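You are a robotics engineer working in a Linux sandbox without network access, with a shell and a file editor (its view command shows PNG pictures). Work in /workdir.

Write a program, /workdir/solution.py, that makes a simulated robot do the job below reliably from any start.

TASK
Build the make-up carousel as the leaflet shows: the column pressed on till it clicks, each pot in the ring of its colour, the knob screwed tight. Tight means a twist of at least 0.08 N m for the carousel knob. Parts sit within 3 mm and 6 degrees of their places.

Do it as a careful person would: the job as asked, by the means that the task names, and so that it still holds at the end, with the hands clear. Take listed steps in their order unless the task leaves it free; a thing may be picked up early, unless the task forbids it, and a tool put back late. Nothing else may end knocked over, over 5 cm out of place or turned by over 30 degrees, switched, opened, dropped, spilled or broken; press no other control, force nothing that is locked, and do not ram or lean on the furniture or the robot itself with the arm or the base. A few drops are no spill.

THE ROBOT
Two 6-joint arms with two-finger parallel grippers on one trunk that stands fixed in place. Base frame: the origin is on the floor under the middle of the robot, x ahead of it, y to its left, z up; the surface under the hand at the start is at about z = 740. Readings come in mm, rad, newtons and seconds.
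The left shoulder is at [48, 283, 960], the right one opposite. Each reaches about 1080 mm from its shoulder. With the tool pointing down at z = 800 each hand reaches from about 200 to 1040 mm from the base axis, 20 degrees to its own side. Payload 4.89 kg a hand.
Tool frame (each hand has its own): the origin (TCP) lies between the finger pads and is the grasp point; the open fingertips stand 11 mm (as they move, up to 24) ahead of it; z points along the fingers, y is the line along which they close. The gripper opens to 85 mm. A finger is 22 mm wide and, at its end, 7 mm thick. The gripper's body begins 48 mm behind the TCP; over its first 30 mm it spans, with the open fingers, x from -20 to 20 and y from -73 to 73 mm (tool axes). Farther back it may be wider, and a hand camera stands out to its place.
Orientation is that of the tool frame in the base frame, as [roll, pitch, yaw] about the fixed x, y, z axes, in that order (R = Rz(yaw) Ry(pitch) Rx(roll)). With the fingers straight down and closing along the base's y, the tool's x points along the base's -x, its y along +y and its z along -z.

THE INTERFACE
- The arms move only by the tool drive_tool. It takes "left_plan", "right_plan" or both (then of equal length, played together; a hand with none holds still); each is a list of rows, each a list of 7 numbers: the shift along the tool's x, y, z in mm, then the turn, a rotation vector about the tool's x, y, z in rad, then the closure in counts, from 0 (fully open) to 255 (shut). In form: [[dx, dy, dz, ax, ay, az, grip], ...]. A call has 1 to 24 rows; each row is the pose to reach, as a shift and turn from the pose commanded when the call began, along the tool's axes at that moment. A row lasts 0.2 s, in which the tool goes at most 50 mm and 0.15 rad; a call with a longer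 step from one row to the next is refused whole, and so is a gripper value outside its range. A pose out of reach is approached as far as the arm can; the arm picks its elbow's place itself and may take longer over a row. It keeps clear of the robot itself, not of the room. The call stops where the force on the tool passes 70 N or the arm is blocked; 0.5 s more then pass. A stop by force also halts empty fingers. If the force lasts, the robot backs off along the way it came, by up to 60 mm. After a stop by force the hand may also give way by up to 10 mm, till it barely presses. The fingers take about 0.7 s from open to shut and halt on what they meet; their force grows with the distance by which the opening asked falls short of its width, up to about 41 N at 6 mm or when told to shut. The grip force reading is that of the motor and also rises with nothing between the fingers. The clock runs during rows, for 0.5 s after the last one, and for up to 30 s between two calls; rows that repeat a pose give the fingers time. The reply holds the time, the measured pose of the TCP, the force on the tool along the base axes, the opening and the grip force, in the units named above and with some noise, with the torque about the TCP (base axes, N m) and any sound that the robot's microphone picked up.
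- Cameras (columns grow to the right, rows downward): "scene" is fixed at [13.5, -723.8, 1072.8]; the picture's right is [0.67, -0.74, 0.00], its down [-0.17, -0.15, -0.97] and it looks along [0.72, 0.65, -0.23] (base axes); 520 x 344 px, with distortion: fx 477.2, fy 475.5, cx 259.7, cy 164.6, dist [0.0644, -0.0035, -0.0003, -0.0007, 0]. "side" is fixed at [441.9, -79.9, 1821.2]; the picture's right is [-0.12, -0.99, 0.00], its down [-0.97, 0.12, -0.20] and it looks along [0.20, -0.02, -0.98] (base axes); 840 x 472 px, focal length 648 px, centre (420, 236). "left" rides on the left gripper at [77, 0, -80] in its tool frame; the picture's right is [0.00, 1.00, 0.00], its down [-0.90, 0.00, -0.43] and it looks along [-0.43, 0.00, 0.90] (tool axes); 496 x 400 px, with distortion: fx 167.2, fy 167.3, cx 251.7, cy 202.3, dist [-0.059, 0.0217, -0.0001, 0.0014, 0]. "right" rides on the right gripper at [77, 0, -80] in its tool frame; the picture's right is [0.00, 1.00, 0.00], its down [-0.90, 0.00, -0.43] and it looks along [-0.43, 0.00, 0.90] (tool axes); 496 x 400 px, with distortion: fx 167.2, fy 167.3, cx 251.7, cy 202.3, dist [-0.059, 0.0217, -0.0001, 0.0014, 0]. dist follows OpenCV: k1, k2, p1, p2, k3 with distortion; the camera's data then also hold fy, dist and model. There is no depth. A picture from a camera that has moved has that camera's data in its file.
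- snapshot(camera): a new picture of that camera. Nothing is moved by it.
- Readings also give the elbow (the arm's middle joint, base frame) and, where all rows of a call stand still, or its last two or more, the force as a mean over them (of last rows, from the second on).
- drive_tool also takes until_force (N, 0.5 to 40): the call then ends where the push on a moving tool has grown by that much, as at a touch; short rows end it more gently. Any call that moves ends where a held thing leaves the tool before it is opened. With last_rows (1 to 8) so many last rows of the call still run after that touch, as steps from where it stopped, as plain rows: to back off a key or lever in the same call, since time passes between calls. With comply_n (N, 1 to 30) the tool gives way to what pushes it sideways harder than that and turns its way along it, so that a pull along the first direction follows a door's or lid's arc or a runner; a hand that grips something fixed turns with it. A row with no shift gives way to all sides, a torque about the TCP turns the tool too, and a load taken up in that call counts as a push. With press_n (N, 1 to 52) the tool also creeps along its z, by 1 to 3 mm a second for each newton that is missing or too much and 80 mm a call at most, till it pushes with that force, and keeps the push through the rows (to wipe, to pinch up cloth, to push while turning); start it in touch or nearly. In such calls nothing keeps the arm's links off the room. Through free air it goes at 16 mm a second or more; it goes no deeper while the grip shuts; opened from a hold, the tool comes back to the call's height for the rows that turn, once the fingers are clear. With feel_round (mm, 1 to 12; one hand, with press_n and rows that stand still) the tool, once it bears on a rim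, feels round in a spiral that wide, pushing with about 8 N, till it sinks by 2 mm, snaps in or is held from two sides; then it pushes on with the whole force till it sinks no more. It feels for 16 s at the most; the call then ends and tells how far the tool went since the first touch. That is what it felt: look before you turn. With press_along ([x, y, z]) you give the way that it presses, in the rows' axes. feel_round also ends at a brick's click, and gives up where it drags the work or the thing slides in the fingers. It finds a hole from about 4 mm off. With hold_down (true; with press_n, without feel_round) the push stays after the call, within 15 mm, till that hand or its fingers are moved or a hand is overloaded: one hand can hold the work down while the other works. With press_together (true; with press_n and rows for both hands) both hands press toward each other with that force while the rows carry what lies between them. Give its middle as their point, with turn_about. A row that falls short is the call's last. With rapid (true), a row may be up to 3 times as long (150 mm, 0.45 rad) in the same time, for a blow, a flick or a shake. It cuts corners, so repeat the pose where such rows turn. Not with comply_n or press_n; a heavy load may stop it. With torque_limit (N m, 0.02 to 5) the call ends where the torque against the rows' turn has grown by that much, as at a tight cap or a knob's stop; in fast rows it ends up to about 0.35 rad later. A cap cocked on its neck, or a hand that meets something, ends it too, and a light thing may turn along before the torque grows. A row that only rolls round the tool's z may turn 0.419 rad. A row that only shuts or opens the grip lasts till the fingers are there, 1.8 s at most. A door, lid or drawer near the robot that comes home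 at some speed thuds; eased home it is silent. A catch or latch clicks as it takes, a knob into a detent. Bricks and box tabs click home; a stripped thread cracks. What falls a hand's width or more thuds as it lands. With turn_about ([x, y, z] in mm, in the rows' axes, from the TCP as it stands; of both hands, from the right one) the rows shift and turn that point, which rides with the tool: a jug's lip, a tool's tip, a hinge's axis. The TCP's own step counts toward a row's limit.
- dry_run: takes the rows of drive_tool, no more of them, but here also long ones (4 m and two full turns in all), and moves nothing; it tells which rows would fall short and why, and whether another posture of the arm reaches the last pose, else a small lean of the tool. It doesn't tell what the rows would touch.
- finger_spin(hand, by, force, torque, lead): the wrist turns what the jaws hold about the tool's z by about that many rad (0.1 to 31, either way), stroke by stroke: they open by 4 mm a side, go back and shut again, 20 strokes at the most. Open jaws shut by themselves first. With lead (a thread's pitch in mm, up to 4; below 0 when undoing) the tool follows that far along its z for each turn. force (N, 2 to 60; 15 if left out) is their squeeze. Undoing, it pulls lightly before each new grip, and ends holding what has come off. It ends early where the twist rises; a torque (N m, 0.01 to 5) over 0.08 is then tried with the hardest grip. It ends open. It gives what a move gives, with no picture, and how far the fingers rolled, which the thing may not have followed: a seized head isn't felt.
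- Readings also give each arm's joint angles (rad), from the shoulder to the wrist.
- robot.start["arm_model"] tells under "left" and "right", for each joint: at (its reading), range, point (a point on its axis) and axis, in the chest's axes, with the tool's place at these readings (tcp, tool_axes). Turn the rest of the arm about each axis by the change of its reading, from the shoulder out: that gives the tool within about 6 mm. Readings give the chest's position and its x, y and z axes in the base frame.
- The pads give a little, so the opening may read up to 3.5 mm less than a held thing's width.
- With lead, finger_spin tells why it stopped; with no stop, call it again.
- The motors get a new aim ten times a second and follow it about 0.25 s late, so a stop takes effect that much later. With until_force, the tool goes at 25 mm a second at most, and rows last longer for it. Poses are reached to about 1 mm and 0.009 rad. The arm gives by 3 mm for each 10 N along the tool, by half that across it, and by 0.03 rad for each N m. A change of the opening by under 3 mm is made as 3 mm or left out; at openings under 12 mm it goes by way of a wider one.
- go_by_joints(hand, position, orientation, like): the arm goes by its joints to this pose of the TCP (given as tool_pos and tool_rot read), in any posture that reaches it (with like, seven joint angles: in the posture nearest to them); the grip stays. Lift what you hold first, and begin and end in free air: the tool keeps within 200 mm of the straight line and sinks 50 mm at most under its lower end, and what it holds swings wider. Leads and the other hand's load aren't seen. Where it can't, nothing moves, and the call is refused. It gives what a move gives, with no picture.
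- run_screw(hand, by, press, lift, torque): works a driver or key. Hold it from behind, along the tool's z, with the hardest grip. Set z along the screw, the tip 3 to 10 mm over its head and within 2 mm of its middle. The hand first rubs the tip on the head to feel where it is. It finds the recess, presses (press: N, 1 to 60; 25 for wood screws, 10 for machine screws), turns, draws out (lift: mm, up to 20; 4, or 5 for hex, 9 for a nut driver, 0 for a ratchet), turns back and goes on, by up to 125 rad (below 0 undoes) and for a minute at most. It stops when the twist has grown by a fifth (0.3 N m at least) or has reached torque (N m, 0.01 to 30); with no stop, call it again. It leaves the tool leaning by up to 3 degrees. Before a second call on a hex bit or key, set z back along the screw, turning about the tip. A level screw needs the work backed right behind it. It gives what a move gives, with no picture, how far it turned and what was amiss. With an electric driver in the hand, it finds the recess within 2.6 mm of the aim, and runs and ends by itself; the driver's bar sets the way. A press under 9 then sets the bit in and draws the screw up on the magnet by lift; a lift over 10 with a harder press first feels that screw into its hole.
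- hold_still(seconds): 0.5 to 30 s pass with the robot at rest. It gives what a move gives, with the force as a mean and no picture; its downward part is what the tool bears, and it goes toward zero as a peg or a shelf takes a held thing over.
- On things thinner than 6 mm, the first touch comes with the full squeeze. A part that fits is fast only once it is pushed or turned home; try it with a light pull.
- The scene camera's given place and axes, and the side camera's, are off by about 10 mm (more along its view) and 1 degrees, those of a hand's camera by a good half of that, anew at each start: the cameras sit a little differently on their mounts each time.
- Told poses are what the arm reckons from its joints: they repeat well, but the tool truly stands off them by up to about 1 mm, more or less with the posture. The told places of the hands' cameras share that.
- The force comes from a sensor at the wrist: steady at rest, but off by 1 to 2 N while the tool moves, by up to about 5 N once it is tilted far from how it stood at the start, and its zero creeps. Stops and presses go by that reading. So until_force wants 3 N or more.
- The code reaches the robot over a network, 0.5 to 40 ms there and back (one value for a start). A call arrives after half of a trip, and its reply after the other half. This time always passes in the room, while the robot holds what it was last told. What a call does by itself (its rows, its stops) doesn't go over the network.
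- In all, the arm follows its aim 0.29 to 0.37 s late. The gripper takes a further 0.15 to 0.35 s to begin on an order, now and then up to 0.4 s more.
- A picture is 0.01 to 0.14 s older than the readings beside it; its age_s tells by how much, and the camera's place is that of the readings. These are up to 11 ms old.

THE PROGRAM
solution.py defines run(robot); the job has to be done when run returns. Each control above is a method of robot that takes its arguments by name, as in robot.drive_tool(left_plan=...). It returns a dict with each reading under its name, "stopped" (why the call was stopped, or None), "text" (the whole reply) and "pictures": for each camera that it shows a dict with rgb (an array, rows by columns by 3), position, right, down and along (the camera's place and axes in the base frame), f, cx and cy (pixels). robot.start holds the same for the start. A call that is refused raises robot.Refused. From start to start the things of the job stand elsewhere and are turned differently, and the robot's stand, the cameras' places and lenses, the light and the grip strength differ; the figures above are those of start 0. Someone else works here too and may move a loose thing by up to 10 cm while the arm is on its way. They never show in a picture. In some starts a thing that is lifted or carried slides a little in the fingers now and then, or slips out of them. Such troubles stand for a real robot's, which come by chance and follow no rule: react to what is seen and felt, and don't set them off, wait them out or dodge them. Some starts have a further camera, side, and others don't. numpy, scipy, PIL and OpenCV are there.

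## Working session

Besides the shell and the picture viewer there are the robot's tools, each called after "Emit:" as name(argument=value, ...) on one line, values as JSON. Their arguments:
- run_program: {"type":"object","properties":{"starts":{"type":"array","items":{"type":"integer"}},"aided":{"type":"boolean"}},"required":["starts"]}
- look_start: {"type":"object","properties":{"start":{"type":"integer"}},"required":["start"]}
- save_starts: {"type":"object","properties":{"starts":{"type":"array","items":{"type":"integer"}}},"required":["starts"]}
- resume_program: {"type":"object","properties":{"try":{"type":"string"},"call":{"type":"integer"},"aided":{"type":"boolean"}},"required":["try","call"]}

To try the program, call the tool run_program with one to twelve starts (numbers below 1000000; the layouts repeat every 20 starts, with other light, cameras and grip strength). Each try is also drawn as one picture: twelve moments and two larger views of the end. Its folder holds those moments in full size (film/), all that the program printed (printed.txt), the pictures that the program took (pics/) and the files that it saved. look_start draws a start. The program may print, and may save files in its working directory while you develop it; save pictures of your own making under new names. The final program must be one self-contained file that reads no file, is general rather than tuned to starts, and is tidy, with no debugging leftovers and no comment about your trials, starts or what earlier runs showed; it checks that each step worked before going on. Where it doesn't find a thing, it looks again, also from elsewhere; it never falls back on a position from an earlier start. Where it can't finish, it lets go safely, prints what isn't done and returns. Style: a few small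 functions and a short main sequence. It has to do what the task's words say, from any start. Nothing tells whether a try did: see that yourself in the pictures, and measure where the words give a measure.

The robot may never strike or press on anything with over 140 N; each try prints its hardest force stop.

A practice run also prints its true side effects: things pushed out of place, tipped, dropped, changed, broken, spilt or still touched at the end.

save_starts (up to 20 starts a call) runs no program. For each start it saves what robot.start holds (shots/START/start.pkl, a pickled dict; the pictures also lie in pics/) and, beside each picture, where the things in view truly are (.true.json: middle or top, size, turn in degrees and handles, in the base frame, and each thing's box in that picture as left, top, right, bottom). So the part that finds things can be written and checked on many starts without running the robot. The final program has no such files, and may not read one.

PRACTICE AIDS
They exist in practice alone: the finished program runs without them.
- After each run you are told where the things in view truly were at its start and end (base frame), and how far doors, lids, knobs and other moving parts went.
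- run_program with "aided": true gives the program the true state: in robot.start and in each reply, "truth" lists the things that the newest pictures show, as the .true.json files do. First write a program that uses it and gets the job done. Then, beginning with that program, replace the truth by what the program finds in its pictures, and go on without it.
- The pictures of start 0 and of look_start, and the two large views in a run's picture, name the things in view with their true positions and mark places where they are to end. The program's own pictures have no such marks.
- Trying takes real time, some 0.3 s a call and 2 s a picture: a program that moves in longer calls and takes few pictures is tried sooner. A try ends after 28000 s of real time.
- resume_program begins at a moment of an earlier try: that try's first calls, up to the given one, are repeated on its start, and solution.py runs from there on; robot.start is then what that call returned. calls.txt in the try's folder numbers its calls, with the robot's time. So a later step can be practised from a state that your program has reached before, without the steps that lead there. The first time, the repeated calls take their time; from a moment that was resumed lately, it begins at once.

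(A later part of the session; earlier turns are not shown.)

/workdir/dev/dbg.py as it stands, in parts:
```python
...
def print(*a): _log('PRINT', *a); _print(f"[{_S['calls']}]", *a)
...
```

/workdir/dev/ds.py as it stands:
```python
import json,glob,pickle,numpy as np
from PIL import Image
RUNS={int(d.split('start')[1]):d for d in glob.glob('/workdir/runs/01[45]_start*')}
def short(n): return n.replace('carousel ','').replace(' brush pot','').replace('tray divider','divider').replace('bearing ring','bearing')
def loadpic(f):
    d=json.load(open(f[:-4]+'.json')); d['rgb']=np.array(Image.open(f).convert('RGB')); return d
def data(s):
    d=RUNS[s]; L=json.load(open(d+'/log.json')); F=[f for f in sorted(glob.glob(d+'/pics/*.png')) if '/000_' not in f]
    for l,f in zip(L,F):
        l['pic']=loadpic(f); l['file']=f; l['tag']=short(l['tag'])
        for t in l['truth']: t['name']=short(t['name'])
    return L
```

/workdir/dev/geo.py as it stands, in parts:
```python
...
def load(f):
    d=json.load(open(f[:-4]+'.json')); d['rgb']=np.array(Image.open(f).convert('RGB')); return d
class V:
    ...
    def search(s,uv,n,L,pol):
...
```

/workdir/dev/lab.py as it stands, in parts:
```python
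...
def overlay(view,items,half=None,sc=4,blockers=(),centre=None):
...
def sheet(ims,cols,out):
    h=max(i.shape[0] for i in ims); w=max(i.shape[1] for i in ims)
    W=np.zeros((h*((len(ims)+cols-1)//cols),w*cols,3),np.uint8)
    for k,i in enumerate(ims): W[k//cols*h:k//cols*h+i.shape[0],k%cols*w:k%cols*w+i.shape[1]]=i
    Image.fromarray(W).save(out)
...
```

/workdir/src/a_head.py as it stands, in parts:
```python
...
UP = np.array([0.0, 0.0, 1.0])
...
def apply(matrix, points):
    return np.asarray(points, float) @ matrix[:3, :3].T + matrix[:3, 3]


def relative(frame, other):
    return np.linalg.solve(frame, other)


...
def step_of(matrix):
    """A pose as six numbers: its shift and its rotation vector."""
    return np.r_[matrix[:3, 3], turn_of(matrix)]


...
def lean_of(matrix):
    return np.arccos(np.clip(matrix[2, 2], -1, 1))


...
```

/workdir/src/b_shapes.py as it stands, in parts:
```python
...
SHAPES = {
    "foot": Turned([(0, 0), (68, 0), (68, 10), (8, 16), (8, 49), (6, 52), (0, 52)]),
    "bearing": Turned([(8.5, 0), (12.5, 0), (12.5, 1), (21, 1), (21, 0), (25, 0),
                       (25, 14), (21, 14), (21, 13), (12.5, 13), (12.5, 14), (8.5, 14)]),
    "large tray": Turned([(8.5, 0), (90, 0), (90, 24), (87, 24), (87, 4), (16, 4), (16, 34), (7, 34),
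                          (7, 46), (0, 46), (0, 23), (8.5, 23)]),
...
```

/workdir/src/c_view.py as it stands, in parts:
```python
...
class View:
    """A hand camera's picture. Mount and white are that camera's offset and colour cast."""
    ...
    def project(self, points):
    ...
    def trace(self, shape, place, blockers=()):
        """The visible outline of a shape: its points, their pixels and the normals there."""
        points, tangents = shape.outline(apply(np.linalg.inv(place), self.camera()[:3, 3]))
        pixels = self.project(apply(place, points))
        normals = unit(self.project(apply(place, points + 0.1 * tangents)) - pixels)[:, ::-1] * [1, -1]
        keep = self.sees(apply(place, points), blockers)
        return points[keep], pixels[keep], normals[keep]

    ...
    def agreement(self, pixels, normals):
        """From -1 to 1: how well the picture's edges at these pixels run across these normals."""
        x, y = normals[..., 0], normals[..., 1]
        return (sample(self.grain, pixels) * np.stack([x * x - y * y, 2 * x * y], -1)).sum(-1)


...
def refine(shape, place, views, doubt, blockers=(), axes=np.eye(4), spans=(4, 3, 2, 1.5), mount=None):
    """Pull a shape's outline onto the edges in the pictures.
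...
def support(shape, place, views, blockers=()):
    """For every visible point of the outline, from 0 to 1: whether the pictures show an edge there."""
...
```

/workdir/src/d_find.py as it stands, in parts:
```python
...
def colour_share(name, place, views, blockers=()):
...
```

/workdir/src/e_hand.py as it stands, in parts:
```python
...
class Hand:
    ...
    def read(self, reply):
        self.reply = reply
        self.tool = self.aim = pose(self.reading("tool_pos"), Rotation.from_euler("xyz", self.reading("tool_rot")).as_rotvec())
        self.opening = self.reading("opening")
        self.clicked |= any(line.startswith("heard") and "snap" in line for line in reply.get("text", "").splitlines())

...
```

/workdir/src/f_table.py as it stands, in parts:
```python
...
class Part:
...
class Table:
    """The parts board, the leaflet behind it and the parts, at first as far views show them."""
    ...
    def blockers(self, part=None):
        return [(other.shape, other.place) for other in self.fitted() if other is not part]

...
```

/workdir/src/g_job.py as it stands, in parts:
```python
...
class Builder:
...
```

```bash
cd /workdir; cat > dev/rec.py <<'EOF'
exec(open('/workdir/dev/lab.py').read())
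import re
def record(run):
    d=glob.glob(f'/workdir/runs/{run}*')[0]; L=pickle.load(open(d+'/pics.pkl','rb')); out={}
    F=[f for f in sorted(glob.glob(d+'/pics/*.png'),key=lambda f:int(f.split('/')[-1].split('_')[0])) if '/000_' not in f]
    for l,f in zip(L,F):
        l['file']=f
        for t in l['truth']: t['name']=short(t['name'])
        out[l['call']]=l
    return out
def V(l): return View(loadpic(l['file']),l['mount'],l['white'],l['tool'],l['opening'])
def tr(l,kind): return [t for t in l['truth'] if t['name']==kind]
def events(run,pat):
    d=glob.glob(f'/workdir/runs/{run}*')[0]
    return [(int(x[1:5]),x[14:].strip()) for x in open(d+'/log.txt') if x[0]=='[' and re.search(pat,x)]
def last(R,call,n=3): return [R[k] for k in sorted(R) if k<=call][-n:]
def mktable(l,board=None):
    T=Table.__new__(Table); T.parts=[]; T.rings=l.get('rings',{})
    for k,p,f in l['parts']:
        q=Part(k,p); q.fitted=f; T.parts.append(q)
    T.low,T.high=np.array([260,-680.]),np.array([1000,600.]); T.fixed=np.zeros((0,3)); T.holders=[]
    return T
class _R: start=pickle.load(open('/workdir/shots/0/start.pkl','rb')); Refused=KeyError
def mkbuilder(l):
    b=Builder(_R); b.table=mktable(l); return b
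def runs(prefix): return sorted(d.split('/')[-1] for d in glob.glob(f'/workdir/runs/{prefix}*'))
EOF
cat > dev/t_hold.py <<'EOF'
exec(open('/workdir/dev/rec.py').read())
for run in runs('019'):
    R=record(run); nominal=None; prev=None
    for k in sorted(R):
        l=R[k]
        if not l['load']: prev=None; continue
        held=l['held'] if prev is None else prev; prev=held
        shape=SHAPES[l['load']]; exp=l['tool']@held; c=apply(exp,shape.middle); tt=tr(l,l['load'])
        if not tt: continue
        t=min(tt,key=lambda t:np.linalg.norm(t['centre']-c)); v=V(l)
        drops=np.arange(-4,12.1,0.5); sc=[]
        pts,pix,nor=v.trace(shape,exp); P=apply(exp,pts)
        sc=np.array([v.agreement(v.project(P-d*UP),nor).mean() for d in drops])
        print(run[9:],k,l['load'],'true',t['centre']-c,'tt',t['tilt'],'%.0f'%np.degrees(lean_of(exp)),'drop',drops[sc.argmax()],'%.2f %.2f'%(sc.max(),sc[8]),len(pts), '<<<<' if abs(drops[sc.argmax()]+(t['centre']-c)[2])>1.5 else '')
EOF
python3 dev/t_hold.py | awk '{ if ($0 ~ /<<<</ || $0 !~ /drop -?[01]\.[05] /) print; n++ } END {print n}'
```

```text
0 77 bearing true [ 0.5   0.27 -0.28] tt 0 0 drop -2.0 0.65 0.47 203 <<<<
0 137 divider true [-0.15  0.35 -0.66] tt 0 0 drop -4.0 0.54 0.50 38 <<<<
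0 144 divider true [-0.97  0.45  0.3 ] tt 3 3 drop -4.0 0.61 0.59 38 <<<<
0 168 divider true [ 0.96 -0.76  0.04] tt 0 0 drop -4.0 0.55 0.54 38 <<<<
111 95 bearing true [ 0.5   0.07 -1.08] tt 2 0 drop -0.5 0.59 0.58 194 <<<<
111 144 divider true [ 0.05 -0.55 -0.06] tt 0 0 drop -3.5 0.40 0.38 24 <<<<
111 174 divider true [ 1.12  0.53 -0.16] tt 0 0 drop -2.5 0.57 0.56 22 <<<<
111 197 divider true [ 0.74 -0.24  0.24] tt 0 0 drop -4.0 0.58 0.57 35 <<<<
111 227 divider true [ 0.18 -0.2  -0.16] tt 0 0 drop -4.0 0.49 0.42 24 <<<<
111 257 divider true [ 0.32  0.59 -0.06] tt 0 0 drop -2.5 0.60 0.58 22 <<<<
111 289 column true [-0.49 -0.47 -0.27] tt 0 0 drop -4.0 0.60 0.59 52 <<<<
111 506 knob true [ 1.    0.19 -4.82] tt 0 0 drop 2.5 0.50 0.35 44 <<<<
21 154 divider true [-0.43 -0.58  0.04] tt 0 0 drop -4.0 0.51 0.44 22 <<<<
21 177 divider true [0.06 0.48 0.54] tt 0 0 drop -2.5 0.54 0.52 24 <<<<
21 200 divider true [ 0.59 -0.07 -0.56] tt 0 0 drop -4.0 0.52 0.47 24 <<<<
21 284 yellow true [ 0.51 -0.22 -0.09] tt 1 0 drop -1.5 0.77 0.63 101 <<<<
21 370 purple true [ 0.47  0.04 -1.52] tt 0 0 drop -1.0 0.73 0.69 79 <<<<
66 136 divider true [0.32 0.15 0.64] tt 0 0 drop -3.5 0.54 0.50 24 <<<<
66 166 divider true [-0.35  0.04 -0.56] tt 0 0 drop -1.0 0.63 0.60 24 <<<<
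66 198 divider true [-0.56  0.11 -0.46] tt 0 0 drop -4.0 0.57 0.54 24 <<<<
66 229 divider true [ 0.1   0.85 -0.26] tt 0 0 drop -1.5 0.56 0.53 24 <<<<
66 259 divider true [ 0.22 -0.2   0.74] tt 0 0 drop -2.5 0.56 0.50 24 <<<<
88 127 divider true [0.6  0.59 0.14] tt 0 0 drop -4.0 0.38 0.34 24 <<<<
88 180 divider true [0.71 0.33 0.24] tt 0 0 drop 12.0 0.37 0.36 36 <<<<
88 210 divider true [0.52 0.87 0.04] tt 1 0 drop -4.0 0.44 0.43 24 <<<<
88 233 divider true [2.93 0.71 0.64] tt 17 0 drop -4.0 0.48 0.42 24 <<<<
88 256 divider true [ 1.    0.55 -0.36] tt 3 0 drop -4.0 0.45 0.41 24 <<<<
88 279 divider true [ 0.56 -0.02 -2.86] tt 0 0 drop 3.0 0.58 0.57 24 
88 286 divider true [ 0.48  0.57 -2.78] tt 3 2 drop 2.0 0.61 0.59 24 
88 309 divider true [ 0.65 -0.38  0.14] tt 0 0 drop 1.5 0.60 0.60 24 <<<<
88 334 column true [ 0.1   0.48 -0.87] tt 0 0 drop -4.0 0.61 0.53 52 <<<<
88 441 teal true [-0.14  0.62  0.72] tt 0 0 drop 1.0 0.68 0.61 125 <<<<
88 471 knob true [-0.03  0.82 -1.41] tt 89 90 drop 3.5 0.46 0.30 70 <<<<
88 505 knob true [ 1.05  1.32 -0.12] tt 0 0 drop -2.0 0.49 0.48 42 <<<<
88 512 knob true [0.67 1.19 0.08] tt 12 12 drop -2.0 0.72 0.69 44 <<<<
81
```

```bash
cd /workdir; cat > dev/t_check.py <<'EOF'
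exec(open('/workdir/dev/rec.py').read())
ims=[]
for run,call in (('019_start21',334),('019_start111',394)):
    R=record(run); ls=last(R,call); T=mktable(ls[-1]); vs=[V(l) for l in ls]; p=T['purple']; bl=T.blockers(p)
    place=refine(p.shape,p.place,vs,(3,3,2,.05,.05,.05),bl); print(step_of(relative(p.place,place)),colour_share('purple',place,vs,bl),support(p.shape,place,vs,bl).mean())
    ims+=[overlay(v,[(p.shape,p.place)],half=50,sc=3,blockers=bl) for v in vs]
for run,call in (('019_start66',271),('019_start21',212)):
    R=record(run); ls=last(R,call); T=mktable(ls[-1]); vs=[V(l) for l in ls]; p=[p for p in T.parts if p.kind=='divider'][-1]; bl=T.blockers(p)
    ims+=[overlay(v,[(p.shape,p.place)],half=50,sc=3,blockers=bl) for v in vs]
sheet(ims,6,'v.png')
EOF
python3 dev/t_check.py
```

```text
[-5.43  1.31  0.71  0.03  0.13 -0.  ] 0.9748954 0.5995248623244195
[ 2.97 -4.76  1.62 -0.1  -0.06 -0.01] 0.9835391 0.6151267468444346
```

View /workdir/v.png

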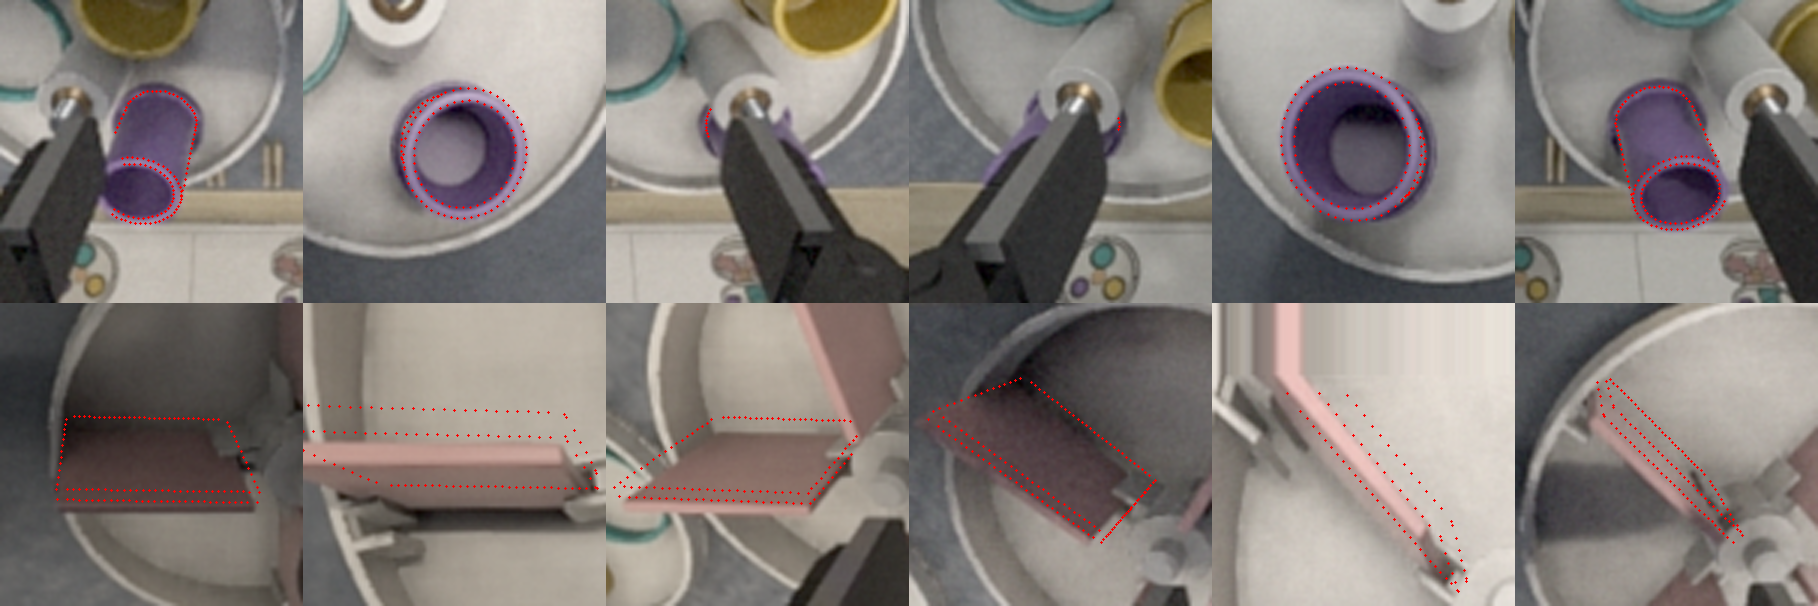

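```bash
cd /workdir && wc -l src/*.py && cat src/a_head.py src/b_shapes.py src/c_view.py
```

```text
   84 src/a_head.py
  144 src/b_shapes.py
  174 src/c_view.py
  138 src/d_find.py
  157 src/e_hand.py
  175 src/f_table.py
  391 src/g_job.py
 1263 total
"""Build the make-up carousel with two arms, guided by the hand cameras and by touch.

Lengths are in mm, angles in rad, forces in N. A pose is a 4 x 4 matrix in the base frame.
A part's own frame has its origin in the middle of its underside and z along its axis.
"""
import itertools

import cv2
import numpy as np
from scipy.optimize import least_squares
from scipy.spatial.transform import Rotation

TABLE = 740.0
FELT = TABLE + 8
UP = np.array([0.0, 0.0, 1.0])


class Trouble(Exception):
    """A step that cannot be finished."""


# ---------------------------------------------------------------- poses

def pose(position=(0, 0, 0), turn=(0, 0, 0)):
    matrix = np.eye(4)
    matrix[:3, :3] = cv2.Rodrigues(np.array(turn, float))[0]
    matrix[:3, 3] = position
    return matrix


def frame(position, axes):
    return pose(position, Rotation.from_matrix(np.transpose(axes)).as_rotvec())


def apply(matrix, points):
    return np.asarray(points, float) @ matrix[:3, :3].T + matrix[:3, 3]


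def relative(frame, other):
    return np.linalg.solve(frame, other)


def turn_of(matrix):
    return Rotation.from_matrix(matrix[:3, :3]).as_rotvec()


def step_of(matrix):
    """A pose as six numbers: its shift and its rotation vector."""
    return np.r_[matrix[:3, 3], turn_of(matrix)]


def between(first, second, share):
    return first @ pose(*np.split(share * step_of(relative(first, second)), 2))


def shifted(matrix, shift):
    return pose(shift) @ matrix


def turned(axis, angle):
    """The motion that turns things about a pose's z axis."""
    return axis @ pose(turn=angle * UP) @ np.linalg.inv(axis)


def downward(position, yaw=0.0, tilt=0.0):
    """Tool pose with the fingers down; a negative tilt brings the camera lower."""
    return pose(position, yaw * UP) @ pose(turn=(0, np.pi + tilt, 0))


def lean_of(matrix):
    return np.arccos(np.clip(matrix[2, 2], -1, 1))


def heading(angle):
    return np.stack([np.cos(angle), np.sin(angle), np.zeros_like(angle)], -1)


def unit(vectors):
    return vectors / (np.linalg.norm(vectors, axis=-1, keepdims=True) + 1e-9)


def apart(a, b):
    return np.linalg.norm((np.asarray(a)[..., :2] - np.asarray(b)[..., :2]), axis=-1)


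# ---------------------------------------------------------------- shapes of the parts

class Turned:
    """A round body, given by closed (radius, height) profiles that run anticlockwise."""

    def __init__(self, *profiles):
        self.profiles = [np.array(profile, float) for profile in profiles]
        self.radius, self.height = np.vstack(self.profiles).max(0)
        self.middle = self.height / 2 * UP
        self.spacing = max(2.0, self.radius / 16)
        self.section = np.zeros((700, 250), np.uint8)
        for profile in self.profiles:
            corners = np.round(2 * profile + [0, 10]).astype(np.int32)
            cv2.fillPoly(self.section, [corners], 1)
        self.section = cv2.erode(self.section, np.ones((3, 3), np.uint8))
        self.cloud = np.vstack([circle(radius, height) for profile in self.profiles
                                for corner, after in zip(profile, np.roll(profile, -1, 0))
                                for radius, height in np.linspace(corner, after, int(apart(corner, after) / 3) + 2)])

    def hides(self, points, eye):
        """Which of the points this body covers from the eye, all in its own frame."""
        steps = np.arange(1.5, 230, 1.5)[:, None]
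        rays = points[:, None] + unit(eye - points)[:, None] * steps
        rows = np.clip(2 * rays[..., 2] + 10.5, 0, 699).astype(int)
        columns = np.clip(2 * np.hypot(rays[..., 0], rays[..., 1]) + 0.5, 0, 249).astype(int)
        return self.section[rows, columns].any(1)

    def outline(self, eye):
        """Points on the edges and silhouettes that the eye sees, and their tangents."""
        points, tangents = [], []
        for profile in self.profiles:
            for before, corner, after in zip(np.roll(profile, 1, 0), profile, np.roll(profile, -1, 0)):
                for piece in (self.rim(before, corner, after, eye), self.flank(corner, after, eye)):
                    points.append(piece[0])
                    tangents.append(piece[1])
        points, tangents = np.vstack(points), np.vstack(tangents)
        seen = ~self.hides(points, eye)
        return points[seen], tangents[seen]

    def rim(self, before, corner, after, eye):
        count = int(2 * np.pi * corner[0] / self.spacing)
        out = heading(np.arange(count) * 2 * np.pi / max(count, 1))
        points = corner[0] * out + corner[1] * UP
        sides = unit(np.array([corner - before, after - corner]))
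        faced = [((dz * out - dr * UP) * (eye - points)).sum(1) > 0 for dr, dz in sides]
        sharp = sides[0] @ sides[1] < 0.5
        keep = (faced[0] | faced[1] if sharp else faced[0] ^ faced[1]) & (np.linalg.det(sides) > 0)
        return points[keep], np.cross(UP, out[keep])

    def flank(self, corner, after, eye):
        dr, dz = after - corner
        cosine = (corner[0] + dr / dz * (eye[2] - corner[1])) / np.hypot(*eye[:2]) if dz > 0 else 1
        if abs(cosine) >= 1:
            return np.zeros((2, 0, 3))
        out = heading(np.arctan2(eye[1], eye[0]) + np.arccos(cosine) * np.array([-1, 1]))
        along = dr * out + dz * UP
        seen = np.linalg.norm(np.cross(along[0], unit(eye)))
        count = int(seen / self.spacing + 0.5)
        shares = (np.arange(count)[:, None, None] + 0.5) / max(count, 1)
        points = corner[0] * out + corner[1] * UP + shares * along
        return points.reshape(-1, 3), np.tile(unit(along), (count, 1))


class Plate:
    """A flat part that stands on edge, with its length along x."""

    def __init__(self, length, thickness, height):
        self.half = np.array([length, thickness, height]) / 2
        self.radius, self.height, self.middle = length / 2, height, height / 2 * UP
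        self.cloud = self.middle + list(itertools.product(*(np.linspace(-h, h, int(h) + 1) for h in self.half)))

    def hides(self, points, eye):
        rays = eye - points + 1e-9
        ends = (np.array([-1, 1])[:, None, None] * self.half + self.middle - points) / rays
        return ends.max(0).min(1) > np.maximum(ends.min(0).max(1), 0.01)

    def outline(self, eye):
        points, tangents = [], []
        for axis, a, b in itertools.product(range(3), (-1, 1), (-1, 1)):
            normals, along = np.roll([0, a, b], axis), np.eye(3)[axis]
            centre = self.middle + normals * self.half
            if (normals * (eye - centre)).max() > 0:
                seen = np.linalg.norm(np.cross(along * self.half, unit(eye - centre)))
                shares = np.linspace(-0.9, 0.9, max(2, int(seen)))
                points += [centre + share * along * self.half for share in shares]
                tangents += [along] * len(shares)
        return np.array(points), np.array(tangents)


def circle(radius, height):
    return radius * heading(np.linspace(0, 2 * np.pi, int(2 * radius) + 2)) + height * UP


def cup(radius, height, wall=3):
    return [(0, 0), (radius - 2, 0), (radius, 2), (radius, height), (radius - wall, height),
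            (radius - wall, wall), (0, wall)]


SHAPES = {
    "foot": Turned([(0, 0), (68, 0), (68, 10), (8, 16), (8, 49), (6, 52), (0, 52)]),
    "bearing": Turned([(8.5, 0), (12.5, 0), (12.5, 1), (21, 1), (21, 0), (25, 0),
                       (25, 14), (21, 14), (21, 13), (12.5, 13), (12.5, 14), (8.5, 14)]),
    "large tray": Turned([(8.5, 0), (90, 0), (90, 24), (87, 24), (87, 4), (16, 4), (16, 34), (7, 34),
                          (7, 46), (0, 46), (0, 23), (8.5, 23)]),
    "divider": Plate(62, 4, 46),
    "column": Turned([(7, 0), (14, 0), (14, 74), (7, 74), (7, 124), (4, 124), (4, 138), (0, 138), (0, 13), (7, 13)]),
    "small tray": Turned([(7.5, 0), (78, 0), (78, 14), (75, 14), (75, 4), (13, 4), (13, 50), (7.5, 50)]),
    "yellow": Turned(cup(21, 40)),
    "purple": Turned(cup(17, 48)),
    "teal": Turned(cup(25, 34)),
    "knob": Turned([(4.5, 0), (12, 0), (12, 14), (16, 17), (16, 25), (15, 28.5), (12, 30.3), (0, 31), (0, 14), (4.5, 14)]),
}
POTS = ("yellow", "purple", "teal")
RINGS = {pot: Turned(np.add([(0.5, 0), (4, 0), (4, 7), (0.5, 7)], (SHAPES[pot].radius, 0))) for pot in POTS}
COLOURS = {"divider": "pink", "column": "copper", "knob": "copper", **{pot: pot for pot in POTS}}
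TINTS = {  # log ratios: red over green, and (as the imaginary part) yellow over blue
    "white": [0], "felt": [-0.06 - 0.11j], "wood": [0.07 + 0.2j, 0.1 + 0.32j, 0.11 + 0.45j],
    "copper": [0.2 + 0.42j, 0.29 + 0.65j], "pink": [0.22 + 0.15j, 0.32 + 0.2j],
    "yellow": [0.15 + 0.65j, 0.2 + 1j], "purple": [0.12 - 0.22j, 0.25 - 0.4j], "teal": [-0.3 - 0.12j, -0.6 - 0.3j],
}


def fingertip(opening):
    """How far the fingertips stand ahead of the TCP at this opening."""
    return np.sqrt(57.15 ** 2 - (opening / 2 - 5.5) ** 2) - 32.6


def gripper_blocks(opening):
    """The corners of convex blocks that enclose the fingers, their links and the palm."""
    gap, tip = opening / 2, fingertip(opening)
    finger = [(11, gap, tip), (11, gap + 8, tip), (12, gap, tip - 38), (13, gap + 16, tip - 38)]
    links = finger[2:] + [(20, gap + 22, tip - 42), (20, gap, tip - 44), (20, 8, -70), (20, gap + 30, -55), (20, 73, -78)]
    palm = [(18, 0, -50), (18, 45, -50), (34, 0, -78), (34, 45, -78)]
    return [np.vstack([np.multiply(block, (face, side, 1)) for face in (-1, 1)])
            for block in (finger, links, palm) for side in (-1, 1)]


def hand_cloud(opening):
    """Points all over the gripper, its camera and the wrist, in the tool frame."""
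    camera = np.array(list(itertools.product((45, 102), (-25, 25), (-68, -125))))
    chords = [np.linspace(a, b, 5) for block in gripper_blocks(opening) + [camera]
              for a, b in itertools.combinations(block, 2)]
    return np.vstack(chords + [circle(42, -85)[::4], circle(50, -130)[::4], circle(62, -180)[::4]])

# ---------------------------------------------------------------- pictures

class View:
    """A hand camera's picture. Mount and white are that camera's offset and colour cast."""

    def __init__(self, picture, mount, white, tool, opening):
        self.told = frame(picture["position"], [picture["right"], picture["down"], picture["along"]])
        self.mount, self.white, self.tool, self.rgb = mount, white, tool, picture["rgb"]
        self.focal = np.array([picture["f"], picture.get("fy", picture["f"])])
        self.centre = np.array([picture["cx"], picture["cy"]])
        self.distortion = picture.get("dist", [0] * 5)
        self.image = cv2.GaussianBlur(self.rgb.astype(np.float32), (0, 0), 0.7)
        self.contrast = opponents(self.image)
        self.grain = grain(opponents(np.log(self.image + 20)))
        self.open = self.past_gripper(opening)

    def camera(self):
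        return self.told @ pose(self.mount[:3], self.mount[3:] / 100)

    def project(self, points):
        local = apply(np.linalg.inv(self.camera()), points)
        x, y = np.moveaxis(local[..., :2] / np.maximum(local[..., 2:], 1), -1, 0).clip(-3, 3)
        k1, k2, p1, p2, k3 = self.distortion
        r2 = np.minimum(x * x + y * y, 4.5)
        radial = 1 + r2 * (k1 + r2 * (k2 + r2 * k3))
        return np.stack([x * radial + 2 * p1 * x * y + p2 * (r2 + 2 * x * x),
                         y * radial + 2 * p2 * x * y + p1 * (r2 + 2 * y * y)], -1) * self.focal + self.centre

    def past_gripper(self, opening):
        """Mask of the pixels that the gripper leaves free."""
        covered = np.zeros(self.image.shape[:2], np.uint8)
        for corners in gripper_blocks(opening):
            cv2.fillConvexPoly(covered, cv2.convexHull(self.project(apply(self.tool, corners)).astype(np.int32)), 1)
        covered[[0, -1]] = covered[:, [0, -1]] = 1
        return 1 - cv2.dilate(covered, np.ones((7, 7), np.uint8)).astype(np.float32)

    def showing(self, colour, pixels):
        """1 at those of the pixels that are nearest to this colour, else 0."""
        red, green, blue = np.moveaxis(np.log(sample(self.image, pixels) / self.white + 8), -1, 0)
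        tint = red - green + 1j * ((red + green) / 2 - blue)
        gaps = {name: np.abs(tint[..., None] - tints).min(-1) for name, tints in TINTS.items()}
        return np.float32(gaps[colour] <= np.min(list(gaps.values()), 0))

    def sees(self, points, blockers=()):
        """Which of the points are in the picture, and hidden neither by the gripper nor by a (shape, pose)."""
        visible = sample(self.open, self.project(points)) > 0.99
        for shape, place in blockers:
            inverse = np.linalg.inv(place)
            visible[visible] = ~shape.hides(apply(inverse, points[visible]), apply(inverse, self.camera()[:3, 3]))
        return visible

    def trace(self, shape, place, blockers=()):
        """The visible outline of a shape: its points, their pixels and the normals there."""
        points, tangents = shape.outline(apply(np.linalg.inv(place), self.camera()[:3, 3]))
        pixels = self.project(apply(place, points))
        normals = unit(self.project(apply(place, points + 0.1 * tangents)) - pixels)[:, ::-1] * [1, -1]
        keep = self.sees(apply(place, points), blockers)
        return points[keep], pixels[keep], normals[keep]

    def edges_near(self, pixels, normals, span):
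        """For each pixel, the offset along its normal to the likeliest edge and how clear that is."""
        offsets = np.arange(-span - 1, span + 1.1, 0.5)
        profile = sample(self.contrast, pixels[:, None] + normals[:, None] * offsets[:, None], cv2.INTER_CUBIC)
        slope = np.linalg.norm(profile[:, 2:] - profile[:, :-2], axis=2)
        before, here, after = slope[:, :-2], slope[:, 1:-1], slope[:, 2:]
        peak = (here >= before) & (here > after)
        offsets = offsets[2:-2] + 0.25 * (before - after) / np.minimum(before - 2 * here + after, -1e-6)
        best = np.arange(len(pixels)), np.argmax(peak * here / (1 + (offsets / span) ** 2), 1)
        strength = peak[best] * here[best] / (profile[..., 0].mean(1) + 35)
        return offsets[best] * peak[best], strength / (strength + 0.03)

    def agreement(self, pixels, normals):
        """From -1 to 1: how well the picture's edges at these pixels run across these normals."""
        x, y = normals[..., 0], normals[..., 1]
        return (sample(self.grain, pixels) * np.stack([x * x - y * y, 2 * x * y], -1)).sum(-1)


def colour_cast(views):
    """The colour of the brightest things in these pictures, which are white."""
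    pixels = np.vstack([view.image[::4, ::4].reshape(-1, 3) for view in views])
    white = pixels[pixels[:, 2] >= np.percentile(pixels[:, 2], 98)].mean(0) * (0.99, 1, 1.01)
    return white / white.mean()


def sample(image, pixels, method=cv2.INTER_LINEAR):
    flat = np.asarray(pixels, np.float32).reshape(-1, 2)
    padded = np.resize(flat, (len(flat) // 1000 + 1, 1000, 2))
    values = cv2.remap(image, padded, None, method).reshape(-1, *image.shape[2:])
    return values[:len(flat)].reshape(np.shape(pixels)[:-1] + image.shape[2:])


def opponents(image):
    """Brightness and two colour differences; these count more, as shadows hardly change them."""
    return cv2.transform(image, np.array([[0.58, 0.58, 0.58], [2.2, -2.2, 0], [1.1, 1.1, -2.2]]))


def grain(image):
    """Edge direction at each pixel as a doubled-angle vector, of length 1 on clear edges."""
    gx, gy = (cv2.Sobel(image, cv2.CV_32F, dx, 1 - dx, scale=1 / 8) for dx in (1, 0))
    energy = (gx * gx + gy * gy).sum(2)
    noise = 6 * np.median(energy[energy > 0])
    return np.dstack([(gx * gx - gy * gy).sum(2), 2 * (gx * gy).sum(2)]) / (energy + noise)[..., None]


# ---------------------------------------------------------------- fitting shapes to pictures

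def slide(shape, place, views, span, blockers=()):
    """Shift a shape sideways to where its outline best agrees with the pictures."""
    steps = np.arange(-span, span + 0.1, 2.0)
    shifts = np.array(list(itertools.product(steps, steps, (-4, 0, 4))))
    total = np.zeros(len(shifts))
    for view in views:
        points, pixels, normals = view.trace(shape, place, blockers)
        points = apply(place, points)
        rates = np.array([view.project(points + axis) - pixels for axis in np.eye(3)])
        total += (view.agreement(pixels + np.tensordot(shifts, rates, 1), normals) - 0.3).sum(1)
    return shifted(place, shifts[total.argmax()]), total.max()


def swivel(axis, pieces, views, blockers):
    """The turn about an axis at which some round (shape, pose) pieces best agree with the pictures."""
    angles = np.arange(-0.35, 0.35, 0.005)
    total = np.zeros(len(angles))
    for view, (shape, place) in itertools.product(views, pieces):
        points, _, normals = view.trace(shape, place, [blocker for blocker in blockers if blocker[1] is not place])
        shifts = np.array([(turned(axis, angle) @ place - place)[:3, 3] for angle in angles])
        total += view.agreement(view.project(apply(place, points) + shifts[:, None]), normals).sum(1)
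    return angles[total.argmax()]


def refine(shape, place, views, doubt, blockers=(), axes=np.eye(4), spans=(4, 3, 2, 1.5), mount=None):
    """Pull a shape's outline onto the edges in the pictures.

    The doubt says how far it may be off along and about the given axes. With a mount,
    that camera offset is fitted too.
    """
    pivot = axes.copy()
    pivot[:3, 3] = apply(place, shape.middle)
    local = relative(pivot, place)
    doubt = np.r_[doubt, [] if mount is None else [10, 10, 10, 2, 2, 2]]
    free = np.diag(doubt)[doubt > 0]
    values = (np.r_[np.zeros(6), [] if mount is None else mount] / doubt.clip(1e-9))[doubt > 0]

    def placed(values):
        change = values @ free
        if mount is not None:
            mount[:] = change[6:]
        return pivot @ pose(change[:3], change[3:6]) @ local

    def misfit(values):
        at = placed(values)
        return np.concatenate([values * 0.5] + [weights * ((view.project(apply(at, points)) - targets) * normals).sum(1)
                                                for view, points, targets, normals, weights in matches])

    for span in spans:
        matches = []
        for view in views:
            points, pixels, normals = view.trace(shape, placed(values), blockers)
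            offsets, weights = view.edges_near(pixels, normals, span)
            matches.append((view, points, pixels + offsets[:, None] * normals, normals, weights))
        values = least_squares(misfit, values, loss="soft_l1", f_scale=0.3, max_nfev=8).x
    return placed(values)


def support(shape, place, views, blockers=()):
    """For every visible point of the outline, from 0 to 1: whether the pictures show an edge there."""
    found = [[0.0]]
    for view in views:
        _, pixels, normals = view.trace(shape, place, blockers)
        offsets, weights = view.edges_near(pixels, normals, 1.5)
        found.append((weights > 0) * view.agreement(pixels, normals).clip(0) * np.exp(-(offsets / 1.2) ** 2))
    return np.concatenate(found)
```

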